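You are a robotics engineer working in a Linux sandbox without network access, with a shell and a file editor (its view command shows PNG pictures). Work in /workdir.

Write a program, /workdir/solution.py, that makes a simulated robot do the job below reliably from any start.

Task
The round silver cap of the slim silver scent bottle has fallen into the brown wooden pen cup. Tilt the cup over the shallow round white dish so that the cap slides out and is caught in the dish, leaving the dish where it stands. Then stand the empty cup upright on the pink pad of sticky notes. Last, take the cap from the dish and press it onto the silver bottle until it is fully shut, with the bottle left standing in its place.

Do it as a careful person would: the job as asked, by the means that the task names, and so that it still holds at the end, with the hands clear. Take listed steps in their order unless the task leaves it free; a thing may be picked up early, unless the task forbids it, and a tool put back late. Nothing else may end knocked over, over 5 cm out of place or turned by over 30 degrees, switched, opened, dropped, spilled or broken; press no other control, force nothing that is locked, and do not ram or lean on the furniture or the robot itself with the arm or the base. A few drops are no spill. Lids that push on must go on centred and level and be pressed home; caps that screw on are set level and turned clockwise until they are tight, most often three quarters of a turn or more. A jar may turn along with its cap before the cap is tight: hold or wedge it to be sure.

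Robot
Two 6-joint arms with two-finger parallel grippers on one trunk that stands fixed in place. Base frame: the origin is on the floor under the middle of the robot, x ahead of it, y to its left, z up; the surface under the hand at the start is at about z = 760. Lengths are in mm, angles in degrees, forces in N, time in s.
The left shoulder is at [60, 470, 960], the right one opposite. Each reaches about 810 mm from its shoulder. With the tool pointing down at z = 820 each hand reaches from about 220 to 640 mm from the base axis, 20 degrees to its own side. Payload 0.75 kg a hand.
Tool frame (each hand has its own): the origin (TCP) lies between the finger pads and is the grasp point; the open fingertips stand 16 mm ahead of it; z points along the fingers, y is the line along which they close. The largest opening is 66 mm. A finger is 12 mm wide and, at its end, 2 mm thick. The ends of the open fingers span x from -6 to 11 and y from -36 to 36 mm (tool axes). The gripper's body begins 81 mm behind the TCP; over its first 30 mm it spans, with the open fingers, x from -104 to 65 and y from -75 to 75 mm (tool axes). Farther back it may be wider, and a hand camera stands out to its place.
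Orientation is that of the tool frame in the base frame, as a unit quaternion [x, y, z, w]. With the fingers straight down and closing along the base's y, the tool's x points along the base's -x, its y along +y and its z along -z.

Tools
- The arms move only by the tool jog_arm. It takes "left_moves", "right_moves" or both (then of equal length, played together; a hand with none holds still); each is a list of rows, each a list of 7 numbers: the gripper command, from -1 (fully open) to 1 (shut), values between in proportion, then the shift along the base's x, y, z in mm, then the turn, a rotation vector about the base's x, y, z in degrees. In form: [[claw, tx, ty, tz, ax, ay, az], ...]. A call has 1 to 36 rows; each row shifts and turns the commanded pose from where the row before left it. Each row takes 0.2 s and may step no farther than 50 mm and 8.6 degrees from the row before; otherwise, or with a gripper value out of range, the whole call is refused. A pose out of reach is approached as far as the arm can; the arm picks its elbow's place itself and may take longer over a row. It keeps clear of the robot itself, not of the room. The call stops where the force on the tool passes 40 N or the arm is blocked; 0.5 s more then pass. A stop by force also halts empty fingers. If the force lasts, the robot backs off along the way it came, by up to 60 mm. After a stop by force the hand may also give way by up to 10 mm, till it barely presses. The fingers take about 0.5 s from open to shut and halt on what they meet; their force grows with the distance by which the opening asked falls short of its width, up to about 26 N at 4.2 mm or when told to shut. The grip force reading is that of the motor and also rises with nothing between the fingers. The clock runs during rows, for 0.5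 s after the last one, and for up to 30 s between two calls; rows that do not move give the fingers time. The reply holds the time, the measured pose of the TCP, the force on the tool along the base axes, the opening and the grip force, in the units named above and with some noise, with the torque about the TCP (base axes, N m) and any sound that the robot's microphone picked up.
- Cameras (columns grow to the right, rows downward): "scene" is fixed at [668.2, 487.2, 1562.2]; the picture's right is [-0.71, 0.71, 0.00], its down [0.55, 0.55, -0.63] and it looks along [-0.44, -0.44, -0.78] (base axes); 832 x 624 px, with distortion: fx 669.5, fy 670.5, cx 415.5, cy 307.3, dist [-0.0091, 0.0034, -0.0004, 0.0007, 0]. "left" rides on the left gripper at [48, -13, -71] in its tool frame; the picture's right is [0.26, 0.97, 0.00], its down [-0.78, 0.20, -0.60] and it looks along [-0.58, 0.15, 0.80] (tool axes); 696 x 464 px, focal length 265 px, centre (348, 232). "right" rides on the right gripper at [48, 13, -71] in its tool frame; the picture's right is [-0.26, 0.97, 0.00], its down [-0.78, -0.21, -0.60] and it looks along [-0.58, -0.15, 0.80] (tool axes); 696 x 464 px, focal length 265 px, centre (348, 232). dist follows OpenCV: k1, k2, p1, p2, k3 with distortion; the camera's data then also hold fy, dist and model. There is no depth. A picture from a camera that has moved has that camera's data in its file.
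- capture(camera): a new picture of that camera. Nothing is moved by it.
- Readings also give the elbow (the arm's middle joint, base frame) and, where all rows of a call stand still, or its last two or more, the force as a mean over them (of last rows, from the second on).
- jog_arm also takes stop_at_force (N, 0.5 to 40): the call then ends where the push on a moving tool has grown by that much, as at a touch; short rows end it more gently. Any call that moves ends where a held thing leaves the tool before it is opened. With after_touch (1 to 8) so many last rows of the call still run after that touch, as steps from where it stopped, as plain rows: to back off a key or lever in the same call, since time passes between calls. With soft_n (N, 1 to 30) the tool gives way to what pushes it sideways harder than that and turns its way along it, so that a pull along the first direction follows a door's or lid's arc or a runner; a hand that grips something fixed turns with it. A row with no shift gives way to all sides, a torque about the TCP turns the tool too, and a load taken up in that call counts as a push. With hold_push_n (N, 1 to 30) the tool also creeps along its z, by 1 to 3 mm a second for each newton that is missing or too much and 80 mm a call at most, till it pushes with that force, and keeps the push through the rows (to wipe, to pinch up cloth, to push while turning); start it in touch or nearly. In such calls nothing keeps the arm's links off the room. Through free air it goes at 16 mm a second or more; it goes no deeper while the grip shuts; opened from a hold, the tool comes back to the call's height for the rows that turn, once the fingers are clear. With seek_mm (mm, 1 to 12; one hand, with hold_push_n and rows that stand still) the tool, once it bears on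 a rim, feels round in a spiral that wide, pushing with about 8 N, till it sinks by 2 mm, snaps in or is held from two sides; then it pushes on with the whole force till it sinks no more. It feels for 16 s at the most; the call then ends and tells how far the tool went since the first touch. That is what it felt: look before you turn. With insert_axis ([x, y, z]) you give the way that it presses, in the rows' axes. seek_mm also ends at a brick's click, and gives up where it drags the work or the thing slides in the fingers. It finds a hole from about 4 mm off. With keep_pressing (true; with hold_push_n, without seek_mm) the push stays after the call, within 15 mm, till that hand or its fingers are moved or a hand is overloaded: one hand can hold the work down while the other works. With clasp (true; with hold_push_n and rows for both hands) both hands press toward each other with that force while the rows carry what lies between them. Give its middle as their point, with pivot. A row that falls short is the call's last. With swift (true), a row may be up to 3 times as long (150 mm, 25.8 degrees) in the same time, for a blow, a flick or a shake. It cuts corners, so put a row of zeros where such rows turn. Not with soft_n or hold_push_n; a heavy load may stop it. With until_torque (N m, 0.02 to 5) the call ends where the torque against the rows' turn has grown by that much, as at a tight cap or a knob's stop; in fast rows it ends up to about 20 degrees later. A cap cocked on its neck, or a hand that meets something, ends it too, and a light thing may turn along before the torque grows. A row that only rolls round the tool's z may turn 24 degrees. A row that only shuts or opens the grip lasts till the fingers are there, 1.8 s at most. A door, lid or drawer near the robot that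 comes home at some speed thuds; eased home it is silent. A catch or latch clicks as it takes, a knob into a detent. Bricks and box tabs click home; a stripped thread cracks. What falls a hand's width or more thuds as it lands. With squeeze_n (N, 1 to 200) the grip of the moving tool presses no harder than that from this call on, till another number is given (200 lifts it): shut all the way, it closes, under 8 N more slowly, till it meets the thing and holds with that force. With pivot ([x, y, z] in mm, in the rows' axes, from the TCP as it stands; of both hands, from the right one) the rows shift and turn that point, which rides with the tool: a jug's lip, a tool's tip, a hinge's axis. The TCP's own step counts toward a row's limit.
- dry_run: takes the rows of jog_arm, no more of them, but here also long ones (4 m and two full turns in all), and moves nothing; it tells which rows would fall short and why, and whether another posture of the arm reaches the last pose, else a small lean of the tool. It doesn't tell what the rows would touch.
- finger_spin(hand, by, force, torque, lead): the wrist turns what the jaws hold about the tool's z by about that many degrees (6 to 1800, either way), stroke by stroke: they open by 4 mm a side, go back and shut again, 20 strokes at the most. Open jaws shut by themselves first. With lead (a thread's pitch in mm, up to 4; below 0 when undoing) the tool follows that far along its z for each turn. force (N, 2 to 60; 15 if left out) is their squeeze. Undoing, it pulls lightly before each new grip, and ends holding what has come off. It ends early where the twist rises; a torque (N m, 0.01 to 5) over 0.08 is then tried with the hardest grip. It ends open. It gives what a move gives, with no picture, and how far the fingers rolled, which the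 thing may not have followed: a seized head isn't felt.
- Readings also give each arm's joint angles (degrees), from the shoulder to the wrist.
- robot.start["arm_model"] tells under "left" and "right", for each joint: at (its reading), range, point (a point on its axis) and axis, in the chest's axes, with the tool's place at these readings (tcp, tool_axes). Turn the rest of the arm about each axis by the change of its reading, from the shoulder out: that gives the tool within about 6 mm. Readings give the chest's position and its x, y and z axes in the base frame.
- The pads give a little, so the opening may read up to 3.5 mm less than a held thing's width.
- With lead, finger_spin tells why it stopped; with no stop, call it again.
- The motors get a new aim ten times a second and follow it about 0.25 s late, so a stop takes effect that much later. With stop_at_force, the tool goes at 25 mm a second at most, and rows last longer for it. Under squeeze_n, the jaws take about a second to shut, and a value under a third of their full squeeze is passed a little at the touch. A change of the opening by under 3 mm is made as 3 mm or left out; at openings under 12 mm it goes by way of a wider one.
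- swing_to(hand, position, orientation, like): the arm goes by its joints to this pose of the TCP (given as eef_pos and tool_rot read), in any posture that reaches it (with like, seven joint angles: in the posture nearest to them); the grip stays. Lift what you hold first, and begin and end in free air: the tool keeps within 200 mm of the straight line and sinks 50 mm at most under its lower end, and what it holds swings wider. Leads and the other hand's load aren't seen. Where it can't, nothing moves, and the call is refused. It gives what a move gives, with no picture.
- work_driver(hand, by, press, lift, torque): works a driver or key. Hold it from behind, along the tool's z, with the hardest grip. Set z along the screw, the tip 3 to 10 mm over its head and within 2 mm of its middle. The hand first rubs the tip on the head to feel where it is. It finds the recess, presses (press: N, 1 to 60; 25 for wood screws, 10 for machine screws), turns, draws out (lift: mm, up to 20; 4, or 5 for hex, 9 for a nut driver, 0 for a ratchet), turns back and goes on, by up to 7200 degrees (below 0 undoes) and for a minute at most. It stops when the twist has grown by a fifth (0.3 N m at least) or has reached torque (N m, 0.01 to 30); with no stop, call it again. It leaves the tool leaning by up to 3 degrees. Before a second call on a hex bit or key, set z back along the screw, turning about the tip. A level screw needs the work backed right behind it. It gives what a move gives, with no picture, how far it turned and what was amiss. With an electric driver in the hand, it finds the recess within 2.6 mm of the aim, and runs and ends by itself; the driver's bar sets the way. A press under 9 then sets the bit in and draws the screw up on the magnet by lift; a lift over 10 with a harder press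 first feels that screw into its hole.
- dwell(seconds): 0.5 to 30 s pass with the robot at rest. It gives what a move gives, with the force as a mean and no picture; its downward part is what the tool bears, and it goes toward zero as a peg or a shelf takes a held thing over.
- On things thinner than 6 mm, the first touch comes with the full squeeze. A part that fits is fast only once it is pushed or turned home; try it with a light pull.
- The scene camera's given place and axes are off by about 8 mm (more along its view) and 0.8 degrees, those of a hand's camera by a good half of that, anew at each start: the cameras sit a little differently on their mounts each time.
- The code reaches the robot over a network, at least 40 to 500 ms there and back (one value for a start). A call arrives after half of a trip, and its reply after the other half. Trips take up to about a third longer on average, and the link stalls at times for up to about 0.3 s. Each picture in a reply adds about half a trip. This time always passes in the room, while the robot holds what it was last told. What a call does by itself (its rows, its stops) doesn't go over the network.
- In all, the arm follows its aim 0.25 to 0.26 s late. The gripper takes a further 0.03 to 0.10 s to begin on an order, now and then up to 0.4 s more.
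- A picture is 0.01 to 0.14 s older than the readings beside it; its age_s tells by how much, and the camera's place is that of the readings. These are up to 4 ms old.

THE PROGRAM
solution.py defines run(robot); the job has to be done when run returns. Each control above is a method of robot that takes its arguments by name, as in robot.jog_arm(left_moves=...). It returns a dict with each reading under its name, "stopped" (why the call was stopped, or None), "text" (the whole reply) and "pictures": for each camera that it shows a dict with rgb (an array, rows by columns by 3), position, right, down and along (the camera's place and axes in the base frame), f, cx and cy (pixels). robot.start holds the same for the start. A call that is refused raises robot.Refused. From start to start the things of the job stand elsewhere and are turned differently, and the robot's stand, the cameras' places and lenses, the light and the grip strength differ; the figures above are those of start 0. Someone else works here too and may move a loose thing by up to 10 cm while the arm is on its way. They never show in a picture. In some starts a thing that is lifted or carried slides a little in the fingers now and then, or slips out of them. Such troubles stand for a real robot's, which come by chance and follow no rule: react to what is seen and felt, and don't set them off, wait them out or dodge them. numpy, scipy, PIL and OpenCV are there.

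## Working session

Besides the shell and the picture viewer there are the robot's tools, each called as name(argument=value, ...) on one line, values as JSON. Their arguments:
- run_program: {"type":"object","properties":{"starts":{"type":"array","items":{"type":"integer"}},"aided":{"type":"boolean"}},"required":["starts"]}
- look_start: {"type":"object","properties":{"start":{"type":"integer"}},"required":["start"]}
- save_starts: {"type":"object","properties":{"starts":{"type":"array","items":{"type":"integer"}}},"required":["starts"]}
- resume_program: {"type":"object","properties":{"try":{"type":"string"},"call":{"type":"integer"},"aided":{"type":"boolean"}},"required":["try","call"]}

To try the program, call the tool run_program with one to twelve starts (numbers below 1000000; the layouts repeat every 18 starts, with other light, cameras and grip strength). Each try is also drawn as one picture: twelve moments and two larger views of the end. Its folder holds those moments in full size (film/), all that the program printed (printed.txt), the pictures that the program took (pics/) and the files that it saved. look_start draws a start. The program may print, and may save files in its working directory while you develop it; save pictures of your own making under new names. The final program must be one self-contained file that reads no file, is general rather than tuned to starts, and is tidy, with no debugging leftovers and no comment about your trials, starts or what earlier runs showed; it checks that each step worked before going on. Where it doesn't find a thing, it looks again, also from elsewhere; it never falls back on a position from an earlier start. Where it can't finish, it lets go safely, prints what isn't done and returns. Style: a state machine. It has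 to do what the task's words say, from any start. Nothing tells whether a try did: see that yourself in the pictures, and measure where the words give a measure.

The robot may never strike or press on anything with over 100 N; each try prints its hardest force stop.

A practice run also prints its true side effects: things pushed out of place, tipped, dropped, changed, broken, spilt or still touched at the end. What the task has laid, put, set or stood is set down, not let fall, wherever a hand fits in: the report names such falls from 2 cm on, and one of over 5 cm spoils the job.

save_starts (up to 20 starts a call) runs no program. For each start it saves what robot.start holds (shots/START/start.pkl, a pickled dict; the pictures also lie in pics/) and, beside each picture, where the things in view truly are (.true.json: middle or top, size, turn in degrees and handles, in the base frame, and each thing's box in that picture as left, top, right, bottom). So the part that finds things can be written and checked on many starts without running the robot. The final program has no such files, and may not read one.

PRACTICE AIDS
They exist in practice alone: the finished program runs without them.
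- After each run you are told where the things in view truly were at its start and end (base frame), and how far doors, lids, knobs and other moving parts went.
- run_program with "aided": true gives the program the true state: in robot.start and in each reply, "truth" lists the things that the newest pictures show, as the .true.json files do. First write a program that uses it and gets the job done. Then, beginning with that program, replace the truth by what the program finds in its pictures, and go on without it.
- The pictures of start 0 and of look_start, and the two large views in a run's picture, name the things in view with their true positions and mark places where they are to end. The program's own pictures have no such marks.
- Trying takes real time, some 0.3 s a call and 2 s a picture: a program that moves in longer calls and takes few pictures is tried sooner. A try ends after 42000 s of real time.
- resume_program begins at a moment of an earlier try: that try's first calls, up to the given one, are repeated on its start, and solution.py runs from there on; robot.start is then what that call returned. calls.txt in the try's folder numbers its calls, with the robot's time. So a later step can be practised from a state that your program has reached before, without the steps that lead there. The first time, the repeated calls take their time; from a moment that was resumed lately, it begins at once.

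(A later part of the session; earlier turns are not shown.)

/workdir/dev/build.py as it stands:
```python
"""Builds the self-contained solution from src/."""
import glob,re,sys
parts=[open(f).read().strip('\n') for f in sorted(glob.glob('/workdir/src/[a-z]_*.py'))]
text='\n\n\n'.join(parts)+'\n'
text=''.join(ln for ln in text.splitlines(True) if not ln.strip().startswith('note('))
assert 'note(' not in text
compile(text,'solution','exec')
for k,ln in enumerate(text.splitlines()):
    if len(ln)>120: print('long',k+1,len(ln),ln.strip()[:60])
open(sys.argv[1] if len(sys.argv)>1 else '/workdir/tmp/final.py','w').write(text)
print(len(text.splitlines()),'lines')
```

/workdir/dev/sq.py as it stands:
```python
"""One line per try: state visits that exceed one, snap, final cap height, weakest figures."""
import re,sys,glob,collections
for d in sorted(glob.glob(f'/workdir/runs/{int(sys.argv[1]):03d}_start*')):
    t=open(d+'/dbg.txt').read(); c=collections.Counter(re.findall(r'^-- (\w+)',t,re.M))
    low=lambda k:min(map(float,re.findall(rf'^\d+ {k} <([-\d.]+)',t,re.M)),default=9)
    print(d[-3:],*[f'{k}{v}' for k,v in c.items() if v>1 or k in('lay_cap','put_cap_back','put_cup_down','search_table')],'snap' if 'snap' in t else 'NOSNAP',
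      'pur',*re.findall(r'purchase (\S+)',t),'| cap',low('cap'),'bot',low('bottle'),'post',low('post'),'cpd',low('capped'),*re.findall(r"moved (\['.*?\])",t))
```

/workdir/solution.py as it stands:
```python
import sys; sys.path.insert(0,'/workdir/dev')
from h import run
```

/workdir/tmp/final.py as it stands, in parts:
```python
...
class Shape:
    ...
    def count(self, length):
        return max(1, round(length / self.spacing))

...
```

```bash
cd /workdir; cp tmp/final.py solution.py; cd dev; python3 sq.py 86; grep -v -E "tilt|push|lift " ../runs/086_start636/dbg.txt | cut -c1-200 | sed -n '1,130p'
```

```text
610 snap pur 7.14 | cap 0.49 bot 0.63 post 0.54 cpd 0.85
615 snap pur 6.91 | cap 0.59 bot 0.74 post 0.61 cpd 0.86
619 reach_cup2 take_cup2 reach_pad2 stand_cup2 snap pur 6.95 | cap 0.5 bot 0.69 post 0.5 cpd 0.87
625 find_cap2 reach_cap2 take_cap2 reach_bottle2 lay_cap1 snap pur 6.86 7.30 | cap 0.58 bot 0.52 post 0.58 cpd 0.73
635 find_cap2 reach_cap2 take_cap2 reach_bottle2 lay_cap1 hook_cap4 lift_cap_off3 snap pur 7.00 7.22 | cap 0.68 bot 0.47 post 0.64 cpd 0.84
636 survey3 reach_cup2 take_cup2 reach_dish2 recover2 reach_bottle2 snap pur 6.20 | cap 0.7 bot 0.41 post 0.69 cpd 0.86
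646 reach_pad2 hook_cap2 snap pur 7.28 | cap 0.61 bot 0.43 post 0.6 cpd 0.87
660 reach_cup2 take_cup2 reach_dish2 put_cup_down1 find_cap2 reach_cap2 take_cap2 put_cap_back1 snap pur 0.72 6.40 | cap 0.76 bot 0.56 post 0.65 cpd 0.83
674 snap pur 6.96 | cap 0.52 bot 0.53 post 0.64 cpd 0.83
678 reach_cup2 take_cup2 put_cup_down1 reach_dish2 snap pur 5.18 | cap 0.65 bot 0.72 post 0.55 cpd 0.77
-- begin 0 0.0
2 mount 1.29 [ 1.9  4.5 -2. ] | 
4 mount 1.39 [ 1.2 -3.2 -0.9] | 
-- survey 5 10.9
8 moved [] | cup [398.0, 193.0, 812.0] t0 dish [425.0, 26.0, 772.0] t0 pad [454.0, 423.0, 765.0] t0 bottle [404.0, -135.0, 819.0] t0 cap [398.0, 193.0, 787.0] t0
8 find cup <1.17/1.00 [374.7 213.2 762.4] h-79 t1> | 
8 find dish <0.83/1.00 [399.1  43.2 758. ] h-43 t1> | 
8 find pad <0.96/1.00 [434.4 438.  759. ] h-93 t0> | 
8 find bottle <0.78/1.00 [ 376.  -113.4  760. ] h-57 t1> | 
-- reach_cup 8 10.9
8 plan left [ 16.  30. 125. -92. -52.  31.] spare 8 pitch 35  | 
13 moved [] | cup [398.0, 193.0, 812.0] t0 dish [425.0, 26.0, 772.0] t0 pad [454.0, 423.0, 765.0] t0 bottle [404.0, -135.0, 819.0] t0 cap [398.0, 193.0, 787.0] t0
-- take_cup 13 29.7
14 cup <1.25/0.94 [406.9 194.1 766.5] h108 t2> [ 32.2 -19.1   6.5] [-1.6 -0.5  1.9] | cup [398.0, 193.0, 812.0] t0
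17 cup <1.23/1.00 [404.9 193.1 765.9] h98 t2> [-2.  -1.  -0.6] [-0.4  0.2  0.3] | cup [398.0, 193.0, 812.0] t0
19 cup <1.11/1.00 [404.2 193.1 765.3] h98 t2> [-0.7  0.  -0.6] [ 0.1  0.  -0.1] | cup [398.0, 193.0, 812.0] t0
21 cup <0.91/0.79 [403.3 193.5 764.6] h119 t1> [-0.9  0.4 -0.7] [ 0.9 -0.3  0.9] | cup [398.0, 193.0, 812.0] t0
29 load <1.20/0.71 [406.9 178.1 775.9] h93 t22> [ 0.2 -0.4 16.7] [ -0.3 -20.7  -0.9] 58.20 | cup [401.0, 196.0, 819.0] t21
-- reach_dish 29 50.1
29 plan left [ 60.  56.  86.  33. -90. 142.] spare 3 pitch -31  | 
   [call 30 jog_arm stopped in row 7 (left hand): the held thing left the tool; the commanded pose is now the measured one [] ]
Setback in reach_dish: the left arm was stopped (stopped in row 7 (left hand): the held thing left the tool; the commanded pose is now the measured one).
-- recover 30 54.9
-- survey 35 67.7
36 moved [] | cup [408.0, 162.0, 791.0] t87 dish [425.0, 26.0, 772.0] t0 pad [454.0, 423.0, 765.0] t0 bottle [404.0, -135.0, 819.0] t0 cap [398.0, 193.0, 787.0] t0
36 find cup <0.34/1.00 [404.3 190.1 759.7] h9 t1> | 
36 upset <0.98/1.00 [422.2 111.9 788.9] h100 t86> | 
-- reach_cup 36 67.7
36 plan left [ 27.  38.  96.  49.  53. 102.] spare 5 pitch 53  | 
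39 moved [] | cup [408.0, 162.0, 791.0] t87 dish [425.0, 26.0, 772.0] t0 pad [454.0, 423.0, 765.0] t0 bottle [404.0, -135.0, 819.0] t0 cap [404.0, 148.0, 779.0] t93
-- take_cup 39 86.6
40 cup <1.15/1.00 [420.9 108.7 792.9] h101 t88> [-1.3 -3.2  4.1] [-2.1  2.3  1.3] | cup [408.0, 162.0, 791.0] t87
42 cup <1.12/1.00 [421.1 109.4 792.2] h101 t88> [ 0.2  0.7 -0.7] [0.2 0.2 0. ] | cup [408.0, 162.0, 791.0] t87
44 cup <1.02/1.00 [421.4 111.  791.8] h101 t87> [ 0.3  1.6 -0.5] [0.  0.1 0.1] | cup [408.0, 162.0, 791.0] t87
46 cup <0.97/0.80 [421.5 111.7 791.2] h101 t88> [ 0.2  0.7 -0.6] [-0.7  0.1  0.6] | cup [408.0, 162.0, 791.0] t87
50 load <1.17/0.64 [423.5 113.3 811. ] h103 t88> [ 0.8 -1.5 -3. ] [2.1 1.  0.1] 56.60 | cup [408.0, 164.0, 811.0] t87
-- reach_dish 51 107.8
51 plan left [  66.   55.   77. -106.   86.  -37.] spare 4 pitch -9  | 
53 load <1.13/0.63 [465.  143.2 861.8] h-104 t51> [-0.3  0.1  0.2] [-0.2 -0.1 -0. ] 56.30 | cup [454.0, 98.0, 898.0] t52
54 moved [] | cup [454.0, 98.0, 898.0] t52 dish [425.0, 26.0, 772.0] t0 pad [454.0, 423.0, 765.0] t0 bottle [404.0, -135.0, 819.0] t0 cap [463.0, 109.0, 875.0] t58
-- pour 54 116.1
   [call 62 jog_arm None ['heard: thud'] ]
65 load <1.16/0.63 [461.5 143.1 890. ] h-104 t50> [ 0.5 -0.   0. ] [ 0.1  0.1 -0.1] 56.30 | cup [451.0, 98.0, 927.0] t51
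-- check_dish 65 156.6
69 moved [] | cup [472.0, 499.0, 857.0] t1 dish [425.0, 26.0, 772.0] t0 pad [454.0, 423.0, 765.0] t0 bottle [404.0, -135.0, 819.0] t0 cap [463.0, 109.0, 875.0] t58
69 glitter 0.84 | cap [463.0, 109.0, 875.0] t58 dish [425.0, 26.0, 772.0] t0
-- reach_pad 69 169.8
69 plan left [-10.  24. 137. -59. -44.  18.] spare 11 pitch 34 heading=-37 lean=0 | 
71 load <1.15/0.62 [478.7 505.8 804.6] h14 t0> [-0.1  0.7  0.2] [0.1 0.  0.2] 56.30 | cup [476.0, 500.0, 853.0] t1
72 moved [] | cup [476.0, 500.0, 853.0] t1 dish [425.0, 26.0, 772.0] t0 pad [454.0, 423.0, 765.0] t0 bottle [404.0, -135.0, 819.0] t0 cap [463.0, 109.0, 875.0] t58
-- stand_cup 72 171.5
73 load <1.15/0.62 [478.7 505.9 804.5] h21 t0> [0.1 0.1 0. ] [ 0. -0.  0.] 56.30 | cup [476.0, 500.0, 853.0] t1
73 pad <1.29/0.28 [461.3 425.2 763.8] h8 t0> | pad [454.0, 423.0, 765.0] t0 cup [476.0, 500.0, 853.0] t1
77 load <1.17/0.64 [460.9 424.  795.4] h57 t0> [-0.7 -0.7 -0.1] [-0.1 -0.1 -0. ] 56.30 | cup [457.0, 418.0, 845.0] t1
77 pad <1.07/0.18 [458.1 428.  762.7] h146 t1> | pad [454.0, 423.0, 765.0] t0 cup [457.0, 418.0, 845.0] t1
82 load <1.07/0.63 [461.5 425.9 783.9] h-25 t1> [ 0.4 -0.  -0.2] [-0.   0.  -0.1] 56.30 | cup [458.0, 419.0, 833.0] t1
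82 pad <1.12/0.25 [458.1 428.2 762.8] h79 t0> | pad [454.0, 423.0, 765.0] t0 cup [458.0, 419.0, 833.0] t1
   [call 83 jog_arm stopped in row 5 (left hand): the force on the tool changed by as much as was asked; the commanded pose now lies on the row's line, as far along as the tool got [] ]
83 down [1.6 1.3 9.2] [-2.2, -0.7, 0.4] | cup [459.0, 420.0, 823.0] t1 pad [454.0, 423.0, 765.0] t0 cap [412.0, 41.0, 781.0] t91
86 cup <1.21/1.00 [464.7 428.7 775. ] h150 t1> | cup [459.0, 420.0, 822.0] t0
86 stood <1.20/0.81 [460.5 430.5 763.7] h142 t1> [ 2.1 -4.3  1.2] 1.44 | cup [459.0, 420.0, 822.0] t0 pad [454.0, 423.0, 765.0] t0
-- find_cap 86 197.3
86 plan left [51. 34. 85. -0. 43. -0.] spare 31 pitch 72  | 
90 dish <0.80/0.94 [423.7  25.3 763.6] h28 t1> | dish [425.0, 26.0, 772.0] t0
90 cap 0.84 <0.47/1.00 [396.2  28.7 784.8] h41 t91> 1.16 | cap [412.0, 41.0, 781.0] t91
90 plan left [ 63.  31. 103. 105. -26.  51.] spare 20 pitch 45  | 
94 dish <0.98/0.93 [426.7  33.7 758.6] h139 t1> | dish [425.0, 26.0, 772.0] t0
94 cap 0.90 <0.91/1.00 [397.4  35.  782.6] h42 t91> 1.74 | cap [412.0, 41.0, 781.0] t91
-- reach_cap 94 221.5
94 plan left [49. 51. 60.  2. 69. 90.] spare -0 pitch 88 opening=35 | 
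-- take_cap 98 235.1
99 cap <0.70/1.00 [395.3  26.  787.6] h40 t94> 1.45 | cap [412.0, 41.0, 781.0] t91
99 other <0.70/1.00 [395.3  26.  787.6] h40 t94> 1.45 | 
101 cap <0.81/1.00 [395.5  26.3 786.3] h40 t93> 1.53 | cap [412.0, 41.0, 781.0] t91
103 cap <0.91/1.00 [396.2  26.8 785.5] h40 t93> 1.68 | cap [412.0, 41.0, 781.0] t91
105 cap <0.88/1.00 [396.3  27.1 785.2] h40 t93> 1.67 | cap [412.0, 41.0, 781.0] t91
110 load <0.76/0.76 [398.5  26.8 818.6] h40 t93> [-1.1  0.2 -1. ] [ 0.  -0.5  0.9] 23.70 | cap [414.0, 40.0, 814.0] t91
110 purchase 6.20 | 
-- reach_bottle 110 248.5
110 plan left [ 70.  53.  78.  46. -51. -32.] spare 17 pitch 1 heading=-36 | 
114 load <0.68/0.75 [367.2 -43.8 882.9] h-39 t18> [-0.1 -0.   0.7] [-0.   1.2  0.3] 23.70 | cap [367.0, -55.0, 900.0] t17
114 bottle <0.41/0.81 [ 412.7 -127.4  763.6] h-104 t0> | [-37.  80. 121.] t17 b0
116 load <0.72/0.74 [349.1 -30.9 907.9] h-35 t18> [ 0.8  0.4 -0.6] [-0.  -0.2 -0.9] 23.70 | cap [349.0, -42.0, 925.0] t17
116 bottle <0.51/0.71 [ 412.9 -131.7  762.5] h82 t2> | [-55.  93. 146.] t17 b0
Setback in reach_bottle: the bottle is not where it was.
-- recover 116 268.6
-- survey 120 298.3
121 moved [] | cup [459.0, 420.0, 822.0] t0 dish [425.0, 26.0, 772.0] t0 pad [454.0, 423.0, 765.0] t0 bottle [404.0, -135.0, 819.0] t0 cap [208.0, 475.0, 1040.0] t74
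121 find bottle <0.77/1.00 [ 403.6 -122.5  760.1] h-57 t1> | 
-- reach_bottle 121 298.3
121 plan left [ 50.  53.  79. -45. -52.  32.] spare 40 pitch -0 heading=276 | 
125 load <0.76/0.79 [435.2 -43.8 877.6] h-83 t18> [ 1.6 -1.3  2.3] [0.  1.3 0.4] 23.70 | cap [431.0, -54.0, 889.0] t20
125 bottle <0.61/0.83 [ 410.2 -141.1  771. ] h84 t4> [ 24.1  90.1 -10. ] | [ 27.  81. 110.] t20 b0
-- post_watcher 125 308.5
125 plan right [ 60.   5. 135.  76. -23. -54.] spare 8 pitch 40  | 
130 post <0.69/1.00 [ 399.9 -137.2  758.6] h-28 t6> | 
-- bring_cap_over 130 324.6
132 load <0.75/0.78 [ 430.3 -103.5  911.7] h-74 t14> [-1.   1.2  0.3] [-0.  -0.1 -1.5] 23.70 | cap [426.0, -112.0, 924.0] t15
132 bottle <0.88/0.26 [ 408.9 -138.6  769.9] h84 t2> [20.9 30.5 25.1] | [ 22.  23. 145.] t15 b0
133 cross <0.48/0.84 [ 434.4 -118.7  902. ] h-65 t20> <0.63/1.00 [ 399.5 -137.1  758.7] h-30 t6> -3.21 [20.9 27.3 25.1] | [ 22.  23. 145.] t15 b0
-- hook_cap 133 334.8
143 load <0.77/0.78 [ 410.4 -134.3  897.2] h-83 t15> [ 0.1 -0.1  0. ] [0.  0.2 0.3] 23.70 | cap [405.0, -142.0, 909.0] t16
143 bottle <0.78/0.44 [ 405.8 -131.3  768.9] h-21 t2> [ 1.5 -1.8 11.5] | [  1.  -7. 130.] t16 b0
144 cross <0.59/0.80 [ 407.5 -148.5  887.3] h-86 t20> <0.64/1.00 [ 399.7 -137.3  759.1] h-33 t6> -0.67 [ 1.6 -2.4 11.5] | [  1.  -7. 130.] t16 b0
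146 load <0.74/0.80 [ 411.2 -133.7  892.1] h-78 t15> [0.7 1.3 1.2] [-0.  -1.1 -0.8] 23.70 | cap [406.0, -141.0, 904.0] t17
146 bottle <0.77/0.44 [ 407.3 -136.1  768.5] h62 t2> [ 2.1 -1.   6.9] | [  2.  -6. 125.] t17 b0
147 cross <0.56/0.77 [ 408.3 -145.8  881.8] h-82 t21> <0.61/0.92 [ 400.1 -137.1  758.9] h-34 t6> 1.15 [1.9 0.1 6.9] | [  2.  -6. 124.] t18 b0
160 load <0.59/0.78 [ 405.  -132.   879.3] h-81 t15> [-1.2 -1.6 -0.6] [0.  0.1 0.2] 23.70 | cap [400.0, -140.0, 891.0] t17
    -3.0,1.4,6.9(0) -2.3,2.7,5.2(0) -1.6,1.2,5.9(1) -1.3,0.9,6.2(2) -0.2,1.0,3.9(1) -0.2,0.6,2.7(1) -0.2,0.3,1.9(2) -0.3,0.7,1.2(2) 0.5,0.9,-0.9(1) 0.2,-0.5,-3.8(0) 0.4,-1.0,-4.0(1) 0.4,-1.4,-4.9(2)
160 hooked [-4.3  1.8 -5.9] [0. 0. 0.] | [ -2.  -5. 112.] t17 b2
-- level_cap 160 363.3
161 level [-6.7  2.1 -8.7] | [ -3.  -5. 109.] t12 b4
162 level [-4.7  1.2 -8.8] | [ -3.  -4. 109.] t8 b3
163 level [-3.8  1.3 -7.3] | [ -3.  -3. 110.] t4 b3
164 level [-4.8  1.2 -9.9] | [ -3.  -2. 108.] t1 b3
165 load <0.67/0.79 [ 404.9 -133.6  875.7] h66 t3> [-0.3  0.3  1. ] [-0.  -1.9 -0.6] 23.70 | cap [397.0, -137.0, 888.0] t1
165 bottle <0.74/0.49 [ 404.4 -130.4  770.4] h-63 t4> [ -3.3   4.4 -11.2] | [ -3.  -2. 108.] t1 b3
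166 cross <0.51/0.86 [ 402.7 -144.4  864.4] h-19 t4> <0.56/0.70 [ 401.7 -135.   757.8] h-48 t6> -3.95 [ -2.4   0.5 -11.2] | [ -3.  -2. 108.] t1 b3
-- reach_top 171 384.1
171 plan right [45. 29. 81.  0. 66. -0.] spare 49 pitch 86  | 
-- press_cap 176 402.9
177 capped <0.92/1.00 [ 397.9 -131.6  761.6] h-36 t1> | [  1.   0. 108.] t0 b0
179 capped <0.86/0.99 [ 399.7 -130.4  762.2] h-62 t2> | [  1.   0. 108.] t0 b0
181 capped <0.88/0.95 [ 398.9 -131.1  761.4] h-49 t2> | [  1.   0. 108.] t0 b0
   [call 193 jog_arm None ['heard: snap'] ]
-- finish 201 433.1
203 moved [] | cup [459.0, 420.0, 822.0] t0 dish [425.0, 26.0, 772.0] t0 pad [454.0, 423.0, 765.0] t0 bottle [403.0, -134.0, 819.0] t0 cap [403.0, -134.0, 886.0] t0
Done: standing the cup on the pad
Done: pressing the cap home on the bottle
```

View /workdir/runs/086_start636/film.png

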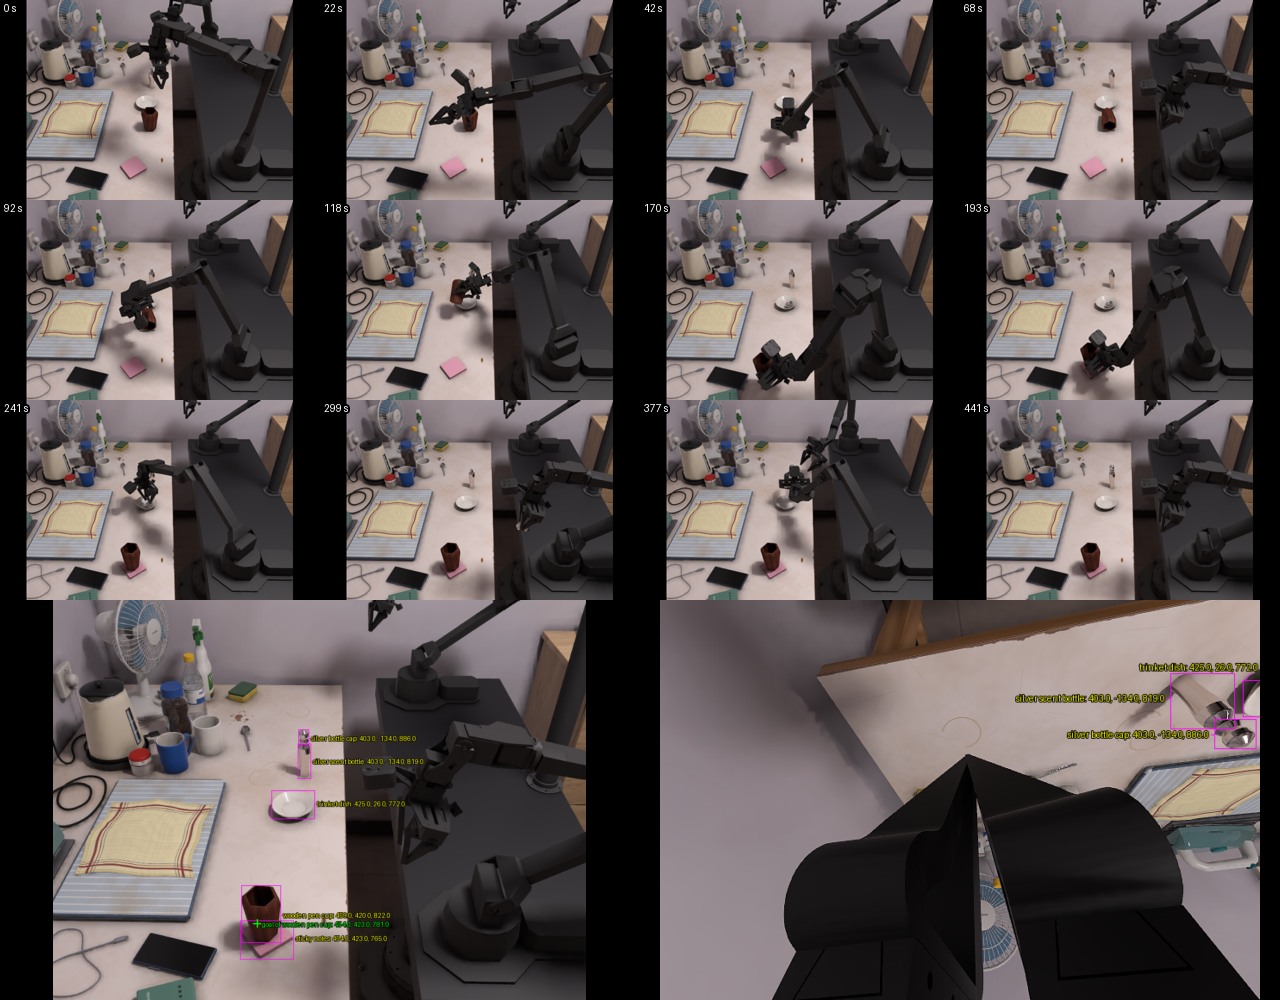

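```bash
cd /workdir/dev; cat > p14.py <<'E'
import glob,re
for d in sorted(glob.glob('/workdir/runs/0[4-9]*_start*/dbg.txt')):
    t=open(d).read()
    if '-- begin' not in t: continue
    part=t.split('-- find_cap')[0]
    loads=re.findall(r'^(\d+) load <\S+ \[.*?\] h\S+ t(\d+)> \[(.*?)\] \[(.*?)\] (\S+)',part,re.M)
    big=[(c,tl,round(float(r.split()[1])),o) for c,tl,s,r,o in loads if abs(float(r.split()[1]))>7]
    left=re.findall(r'call (\d+) \S+ stopped.*left the tool',t)
    if big or left: print(d.split('/')[-2],big,'LEFT',left,'done',t.count('Done:'))
E
python3 p14.py
```

```text
040_start60 [('31', '57', -20, '57.70')] LEFT ['131'] done 3
041_start41 [('30', '67', -38, '58.90'), ('35', '83', -60, '56.60')] LEFT [] done 3
041_start61 [('31', '84', 48, '64.00'), ('36', '79', 42, '63.40')] LEFT [] done 0
041_start63 [('50', '78', 51, '64.40'), ('59', '77', 51, '64.40'), ('86', '77', 51, '64.30'), ('122', '77', 50, '64.30'), ('140', '77', 50, '64.30'), ('158', '76', 48, '64.00')] LEFT [] done 1
043_start15 [('25', '79', -66, '57.20'), ('29', '8', -8, '56.50')] LEFT [] done 2
043_start21 [('25', '74', -40, '58.40'), ('30', '83', 37, '56.80')] LEFT [] done 0
044_start41 [('91', '66', -45, '59.20'), ('207', '58', -53, '59.50')] LEFT [] done 1
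045_start53 [('25', '73', -38, '60.50')] LEFT [] done 3
046_start204 [('48', '8', -8, '52.20')] LEFT [] done 3
047_start214 [('27', '43', -41, '57.50')] LEFT [] done 3
047_start216 [('25', '69', -61, '59.20')] LEFT [] done 3
050_start310 [] LEFT ['86'] done 2
051_start304 [('92', '53', 14, '52.10')] LEFT [] done 3
053_start304 [('53', '11', -9, '52.80')] LEFT [] done 3
054_start313 [('31', '66', -32, '60.50')] LEFT [] done 3
054_start319 [('46', '9', -9, '53.90')] LEFT [] done 3
067_start418 [('25', '28', -27, '58.70')] LEFT [] done 3
067_start420 [('25', '73', -40, '59.60'), ('58', '48', -7, '55.20')] LEFT [] done 3
085_start601 [('58', '14', -12, '52.10')] LEFT [] done 3
085_start655 [('55', '7', 8, '52.00')] LEFT [] done 3
085_start689 [('43', '51', 8, '53.50'), ('54', '17', 12, '52.10')] LEFT [] done 3
085_start691 [('56', '10', -8, '53.60')] LEFT [] done 3
086_start636 [('29', '22', -21, '58.20')] LEFT ['30'] done 3
086_start660 [('24', '68', -35, '60.30')] LEFT [] done 3
086_start678 [('22', '31', -30, '58.00')] LEFT [] done 3
```

```bash
cd /workdir/dev; sed -n '/-- post_watcher/,/-- reach_top/p' ../runs/086_start635/dbg.txt | cut -c1-260; sed -n '/-- stand_cup/,/-- reach_cup/p' ../runs/086_start619/dbg.txt | cut -c1-200 | head -16
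```

```text
-- post_watcher 136 283.1
136 plan left [ 50.  47.  61.  34.  28. -45.] spare 11 pitch 40  | 
140 post <0.64/1.00 [ 515.1 -191.4  761.8] h-173 t4> | 
-- bring_cap_over 140 301.6
142 load <0.78/0.75 [ 513.9 -241.   910.5] h15 t18> [-0.3  0.3  0.1] [0.  0.5 0.4] 23.70 | cap [513.0, -219.0, 921.0] t19
142 bottle <0.47/0.32 [ 515.3 -191.9  776.1] h-45 t6> [-10.1 -40.4  18.3] | [ -1. -35. 142.] t19 b0
143 cross <0.39/0.72 [ 497.7 -230.1  900.9] h39 t16> <0.62/1.00 [ 515.4 -191.6  761.7] h-170 t4> -4.58 [ -7.3 -37.6  18.3] | [ -1. -35. 142.] t19 b0
-- hook_cap 143 310.8
152 load <0.82/0.74 [ 525.8 -201.4  904.7] h11 t19> [ 0.3 -0.3 -0.3] [0.  0.1 0.7] 23.70 | cap [525.0, -180.0, 916.0] t20
152 bottle <0.54/0.28 [ 508.4 -187.5  772.3] h-43 t9> [ 4.5 -2.  16.9] | [ 11.   4. 137.] t20 b0
153 cross <0.40/0.68 [ 508.6 -195.   897.7] h35 t11> <0.54/1.00 [ 515.2 -192.   761.6] h-169 t4> 0.56 [ 4.  -2.3 16.9] | [ 11.   4. 137.] t20 b0
157 load <0.88/0.74 [ 523.6 -200.   895.4] h9 t21> [-0.3 -0.1  0.2] [0.  0.1 0.6] 23.70 | cap [523.0, -179.0, 906.0] t22
157 bottle <0.73/0.46 [ 518.  -186.8  770.1] h-73 t7> [ 1.6 -0.1  9.3] | [  9.   5. 127.] t22 b0
158 cross <0.40/0.70 [ 508.1 -189.2  887.9] h34 t18> <0.57/1.00 [ 515.2 -191.8  761.5] h-166 t4> -1.70 [3.1 0.8 9.3] | [  9.   5. 127.] t22 b0
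172 load <0.76/0.75 [ 520.6 -201.7  886.3] h9 t16> [0.1 0.1 0.2] [ 0.  -0.4 -0.3] 23.70 | cap [517.0, -179.0, 898.0] t17
    3.5,-1.0,12.5(1) 2.6,-0.1,12.3(1) 1.6,0.1,10.4(1) 1.0,1.4,8.7(1) 0.2,0.9,7.8(1) 0.7,0.9,5.6(0) 0.7,0.8,3.7(0) -0.1,0.4,2.1(0) -0.3,-0.8,1.7(1) -0.5,-0.7,0.5(1) -0.7,-0.8,0.5(3) -0.6,-0.7,0.5(4)
172 hooked [ 0.1 -0.9  0.2] [0. 0. 0.] | [  3.   5. 119.] t17 b0
-- lift_cap_off 172 338.0
174 load <0.73/0.74 [ 525.2 -200.9  904.3] h9 t16> [-0.2  0.1 -0.3] [ 0.   0.1 -0.1] 23.70 | cap [522.0, -178.0, 916.0] t17
174 bottle <0.84/0.28 [ 520.5 -186.7  770.1] h-82 t7> [ 2.7 -0.3 18.2] | [  8.   6. 137.] t17 b0
175 cross <0.42/0.72 [ 508.2 -189.3  896.4] h37 t13> <0.55/1.00 [ 515.5 -192.8  761.5] h-168 t4> -1.04 [ 3.6  0.2 18.2] | [  8.   6. 137.] t17 b0
-- hook_cap 175 340.7
183 load <0.74/0.74 [ 526.5 -198.2  898. ] h8 t16> [ 0.1 -0.2 -0.3] [-0.   0.   0.2] 23.70 | cap [523.0, -175.0, 910.0] t16
183 bottle <0.60/0.41 [ 521.3 -188.4  769.5] h-81 t7> [ 3.1  3.3 12.5] | [  9.   9. 131.] t16 b0
184 cross <0.41/0.61 [ 507.9 -188.   891.3] h40 t13> <0.56/1.00 [ 515.4 -192.4  761.5] h-167 t4> 0.80 [ 2.4  2.9 12.5] | [  9.   9. 131.] t16 b0
188 load <0.72/0.75 [ 527.2 -198.8  893.3] h9 t16> [ 0.1 -0.2  0.2] [-0.   0.  -0.2] 23.70 | cap [524.0, -176.0, 905.0] t17
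188 bottle <0.70/0.45 [ 520.9 -190.1  769.4] h-79 t6> [3.9 3.2 7.7] | [ 10.   8. 126.] t17 b0
189 cross <0.51/0.72 [ 510.9 -185.8  886.2] h43 t13> <0.57/1.00 [ 515.4 -192.2  761.5] h-166 t4> -2.09 [5.8 4.2 7.7] | [ 10.   8. 126.] t17 b0
199 load <0.70/0.75 [ 522.6 -202.5  884.5] h7 t15> [0.1 0.4 0.4] [ 0.  -0.2  0.2] 23.70 | cap [519.0, -179.0, 896.0] t16
    -2.1,1.1,12.5(0) -1.5,1.0,10.3(0) -0.7,0.4,8.4(0) 2.9,0.2,7.7(0) 1.5,0.3,5.9(0) 1.3,0.1,4.6(0) 0.1,0.4,2.7(0) -0.3,0.2,2.2(1) -0.4,0.1,0.4(1) -0.1,-0.4,-0.7(1) -0.2,-0.6,-0.8(2) -0.1,-0.6,-0.9(3)
199 hooked [ 1.2  0.5 -1. ] [1.1 0.7 0. ] | [  5.   5. 117.] t16 b0
-- lift_cap_off 199 362.2
201 load <0.77/0.74 [ 526.9 -203.6  902.8] h11 t15> [-0.  -0.1 -0.4] [-0.   0.1 -0.7] 23.70 | cap [524.0, -180.0, 914.0] t16
201 bottle <0.70/0.28 [ 518.7 -188.4  770.8] h-79 t7> [ 5.6 -1.9 16. ] | [ 10.   4. 135.] t16 b0
202 cross <0.43/0.68 [ 510.5 -191.8  895.4] h45 t13> <0.54/1.00 [ 515.5 -192.7  761.4] h-169 t4> -0.01 [ 5.6 -1.9 16. ] | [ 10.   4. 135.] t16 b0
-- hook_cap 202 364.3
210 load <0.72/0.75 [ 523.4 -200.   898.8] h7 t16> [-0.   0.1  0. ] [-0.   0.2  0.5] 23.70 | cap [520.0, -177.0, 910.0] t17
210 bottle <0.63/0.41 [ 519.5 -189.9  769.6] h-78 t6> [ 1.4  2.1 13. ] | [  6.   7. 131.] t17 b0
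211 cross <0.47/0.69 [ 507.3 -188.1  891.4] h44 t12> <0.55/1.00 [ 515.4 -192.1  761.4] h-165 t4> -0.71 [ 2.   2.4 13. ] | [  6.   7. 131.] t17 b0
216 load <0.78/0.74 [ 522.5 -201.7  892.6] h9 t16> [0.  0.1 0.1] [ 0.  -0.1 -0.1] 23.70 | cap [519.0, -179.0, 904.0] t17
216 bottle <0.79/0.40 [ 518.8 -191.3  769.8] h-77 t6> [0.9 1.5 6.7] | [  5.   5. 125.] t17 b0
217 cross <0.45/0.70 [ 506.  -188.6  885. ] h43 t15> <0.55/0.95 [ 515.6 -192.4  761.4] h-164 t4> -0.00 [0.9 1.5 6.7] | [  5.   5. 125.] t17 b0
226 load <0.73/0.75 [ 520.9 -203.9  886.2] h8 t15> [-0.4 -0.3  0.3] [-0.  -0.3 -0.1] 23.70 | cap [517.0, -180.0, 898.0] t16
    -0.5,0.5,13.0(0) -0.2,1.5,11.2(0) -0.5,1.1,10.0(0) 0.2,-0.3,8.1(0) 0.2,0.6,6.7(0) 0.1,0.8,4.9(0) 0.3,0.8,3.6(0) 0.2,0.4,2.2(0) 0.2,0.5,0.4(0) -0.2,0.4,0.3(1) -0.1,0.2,0.3(3) -0.4,-0.1,0.1(4)
226 hooked [-0.7 -0.7  0.3] [-1.1 -0.7  0. ] | [  3.   4. 119.] t16 b0
-- lift_cap_off 226 385.4
228 load <0.77/0.74 [ 525.5 -203.1  903.4] h10 t15> [ 0.3  0.3 -0.5] [-0.   0.3 -0.1] 23.70 | cap [522.0, -180.0, 915.0] t16
228 bottle <0.76/0.29 [ 521.4 -187.5  770.1] h-83 t7> [ 2.4 -2.3 17.2] | [  8.   4. 136.] t16 b0
229 cross <0.46/0.71 [ 509.4 -193.8  895.6] h37 t11> <0.54/1.00 [ 515.5 -192.5  761.4] h-166 t4> -1.25 [ 3.5 -1.7 17.2] | [  8.   4. 136.] t16 b0
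-- hook_cap 229 387.5
237 load <0.75/0.74 [ 525.5 -199.3  897.9] h10 t15> [ 0.3 -0.  -0. ] [-0.  -0.2 -0.3] 23.70 | cap [522.0, -176.0, 910.0] t16
237 bottle <0.66/0.41 [ 520.7 -189.1  769.6] h-81 t6> [ 2.7  2.6 12.2] | [  8.   8. 131.] t16 b0
238 cross <0.47/0.70 [ 509.8 -187.4  890.9] h48 t12> <0.56/1.00 [ 515.5 -192.4  761.4] h-164 t4> -1.93 [ 4.4  3.5 12.2] | [  8.   8. 131.] t16 b0
242 load <0.75/0.74 [ 522.7 -200.5  893.4] h9 t16> [-0.1  0.2  0.3] [0.  0.3 0.5] 23.70 | cap [519.0, -177.0, 905.0] t17
242 bottle <0.71/0.46 [ 518.9 -191.   769.4] h-76 t6> [0.9 2.4 7.8] | [  5.   7. 126.] t17 b0
243 cross <0.46/0.69 [ 506.7 -188.2  886.1] h46 t12> <0.55/1.00 [ 515.3 -192.1  761.4] h-162 t4> -0.43 [1.3 2.6 7.8] | [  5.   7. 126.] t17 b0
254 load <0.68/0.74 [ 520.3 -204.6  879.3] h6 t16> [-0.2 -0.4  0.3] [ 0.  -0.2  0.4] 23.70 | cap [516.0, -181.0, 891.0] t17
    0.7,1.1,11.0(0) 0.4,1.3,10.2(0) -0.7,1.3,7.8(0) -0.7,1.7,7.3(0) -0.9,1.1,5.5(0) -0.7,-0.3,3.6(0) -0.3,-0.5,2.2(0) 0.4,-0.5,0.1(0) -0.2,-0.5,-0.3(1) 0.2,-0.2,-2.1(1) -0.1,-0.3,-3.3(1) -0.3,-0.6,-4.9(1)
254 hooked [-1.2 -1.5 -6.2] [0. 0. 0.] | [  3.   3. 112.] t17 b1
-- level_cap 254 409.5
255 level [-2.4 -2.9 -8.8] | [  2.   2. 110.] t13 b2
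256 level [-1.6 -1.6 -9. ] | [  1.   3. 110.] t9 b2
257 level [-0.7 -0.7 -9.3] | [  0.   2. 110.] t5 b2
258 level [-1.  -1.1 -9.9] | [  0.   2. 109.] t1 b2
259 load <0.80/0.73 [ 520.3 -204.2  875.9] h-82 t6> [-0.3  0.1 -0.1] [ 0.  -0.4 -0.7] 23.70 | cap [511.0, -178.0, 888.0] t1
259 bottle <0.70/0.49 [ 515.3 -196.2  770.4] h-40 t7> [ -5.7   1.1 -10.5] | [  0.   2. 109.] t1 b2
260 cross <0.47/0.73 [ 504.3 -187.   868.4] h-172 t6> <0.67/0.73 [ 513.6 -190.9  760.6] h-172 t3> -3.49 [ -2.5   2.5 -10.5] | [  0.   2. 109.] t1 b2
-- reach_top 264 431.8
-- stand_cup 58 154.9
59 load <1.21/0.60 [421.9 445.  811.6] h-86 t2> [ 0.   0.1 -0. ] [-0. -0. -0.] 56.50 | cup [431.0, 435.0, 866.0] t3
59 pad <1.18/0.55 [346.7 493.  762.8] h113 t3> | pad [361.0, 501.0, 765.0] t0 cup [431.0, 435.0, 866.0] t3
64 load <1.22/0.60 [346.3 492.6 796.4] h118 t3> [-0.9 -0.2 -0.6] [-0.  -0.1 -0.1] 56.50 | cup [355.0, 487.0, 850.0] t3
64 pad <1.16/0.23 [349.3 509.  757.7] h81 t1> | pad [361.0, 501.0, 765.0] t0 cup [355.0, 487.0, 850.0] t3
68 load <1.17/0.61 [347.5 493.1 784.1] h116 t3> [0.1 0.6 0.4] [-0.1  0.  -0. ] 56.50 | cup [355.0, 488.0, 837.0] t3
68 pad <0.47/0.33 [348.3 494.1 767.2] h115 t3> | pad [361.0, 501.0, 765.0] t0 cup [355.0, 488.0, 837.0] t3
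   [call 69 jog_arm stopped in row 6 (left hand): the force on the tool changed by as much as was asked; the commanded pose now lies on the row's line, as far along as the tool got [] ]
69 down [0.3 0.5 7.4] [5.0, -3.4, -0.2] | cup [356.0, 487.0, 824.0] t2 pad [361.0, 501.0, 765.0] t0 cap [364.0, 154.0, 780.0] t90
72 cup <1.13/1.00 [340.8 493.6 767.9] h7 t1> | cup [357.0, 485.0, 822.0] t0
72 stood <1.09/0.70 [344.2 510.9 756.2] h23 t1> [-12.8 -12.3   1.5] 2.97 | cup [357.0, 485.0, 822.0] t0 pad [361.0, 501.0, 765.0] t0
-- reach_cup 72 184.2
-- stand_cup 95 219.7
96 load <1.23/0.59 [407.5 444.8 798.5] h-14 t1> [-0.  0.  0.] [-0. -0. -0.] 56.50 | cup [418.0, 437.0, 853.0] t1
96 pad <1.25/0.70 [346.4 503.8 757.1] h49 t1> | pad [361.0, 501.0, 765.0] t0 cup [418.0, 437.0, 853.0] t1
101 load <1.23/0.59 [345.8 504.  789.9] h53 t1> [-0.1  0.9 -0.4] [ 0.  -0.   0.1] 56.50 | cup [356.0, 497.0, 843.0] t1
```

```bash
cd /workdir/dev; python3 build.py; cd ..; cp tmp/final.py solution.py; cp -r src old/src15; python3 -m pyflakes solution.py 2>&1 | head; grep -n -i -E "truth|open\(|pickle|start [0-9]|trial|debug" solution.py; md5sum solution.py
```

```text
2405 lines
python3.13: No module named pyflakes
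e049a52ae9f6c53205617bdef7ae5540  solution.py
```

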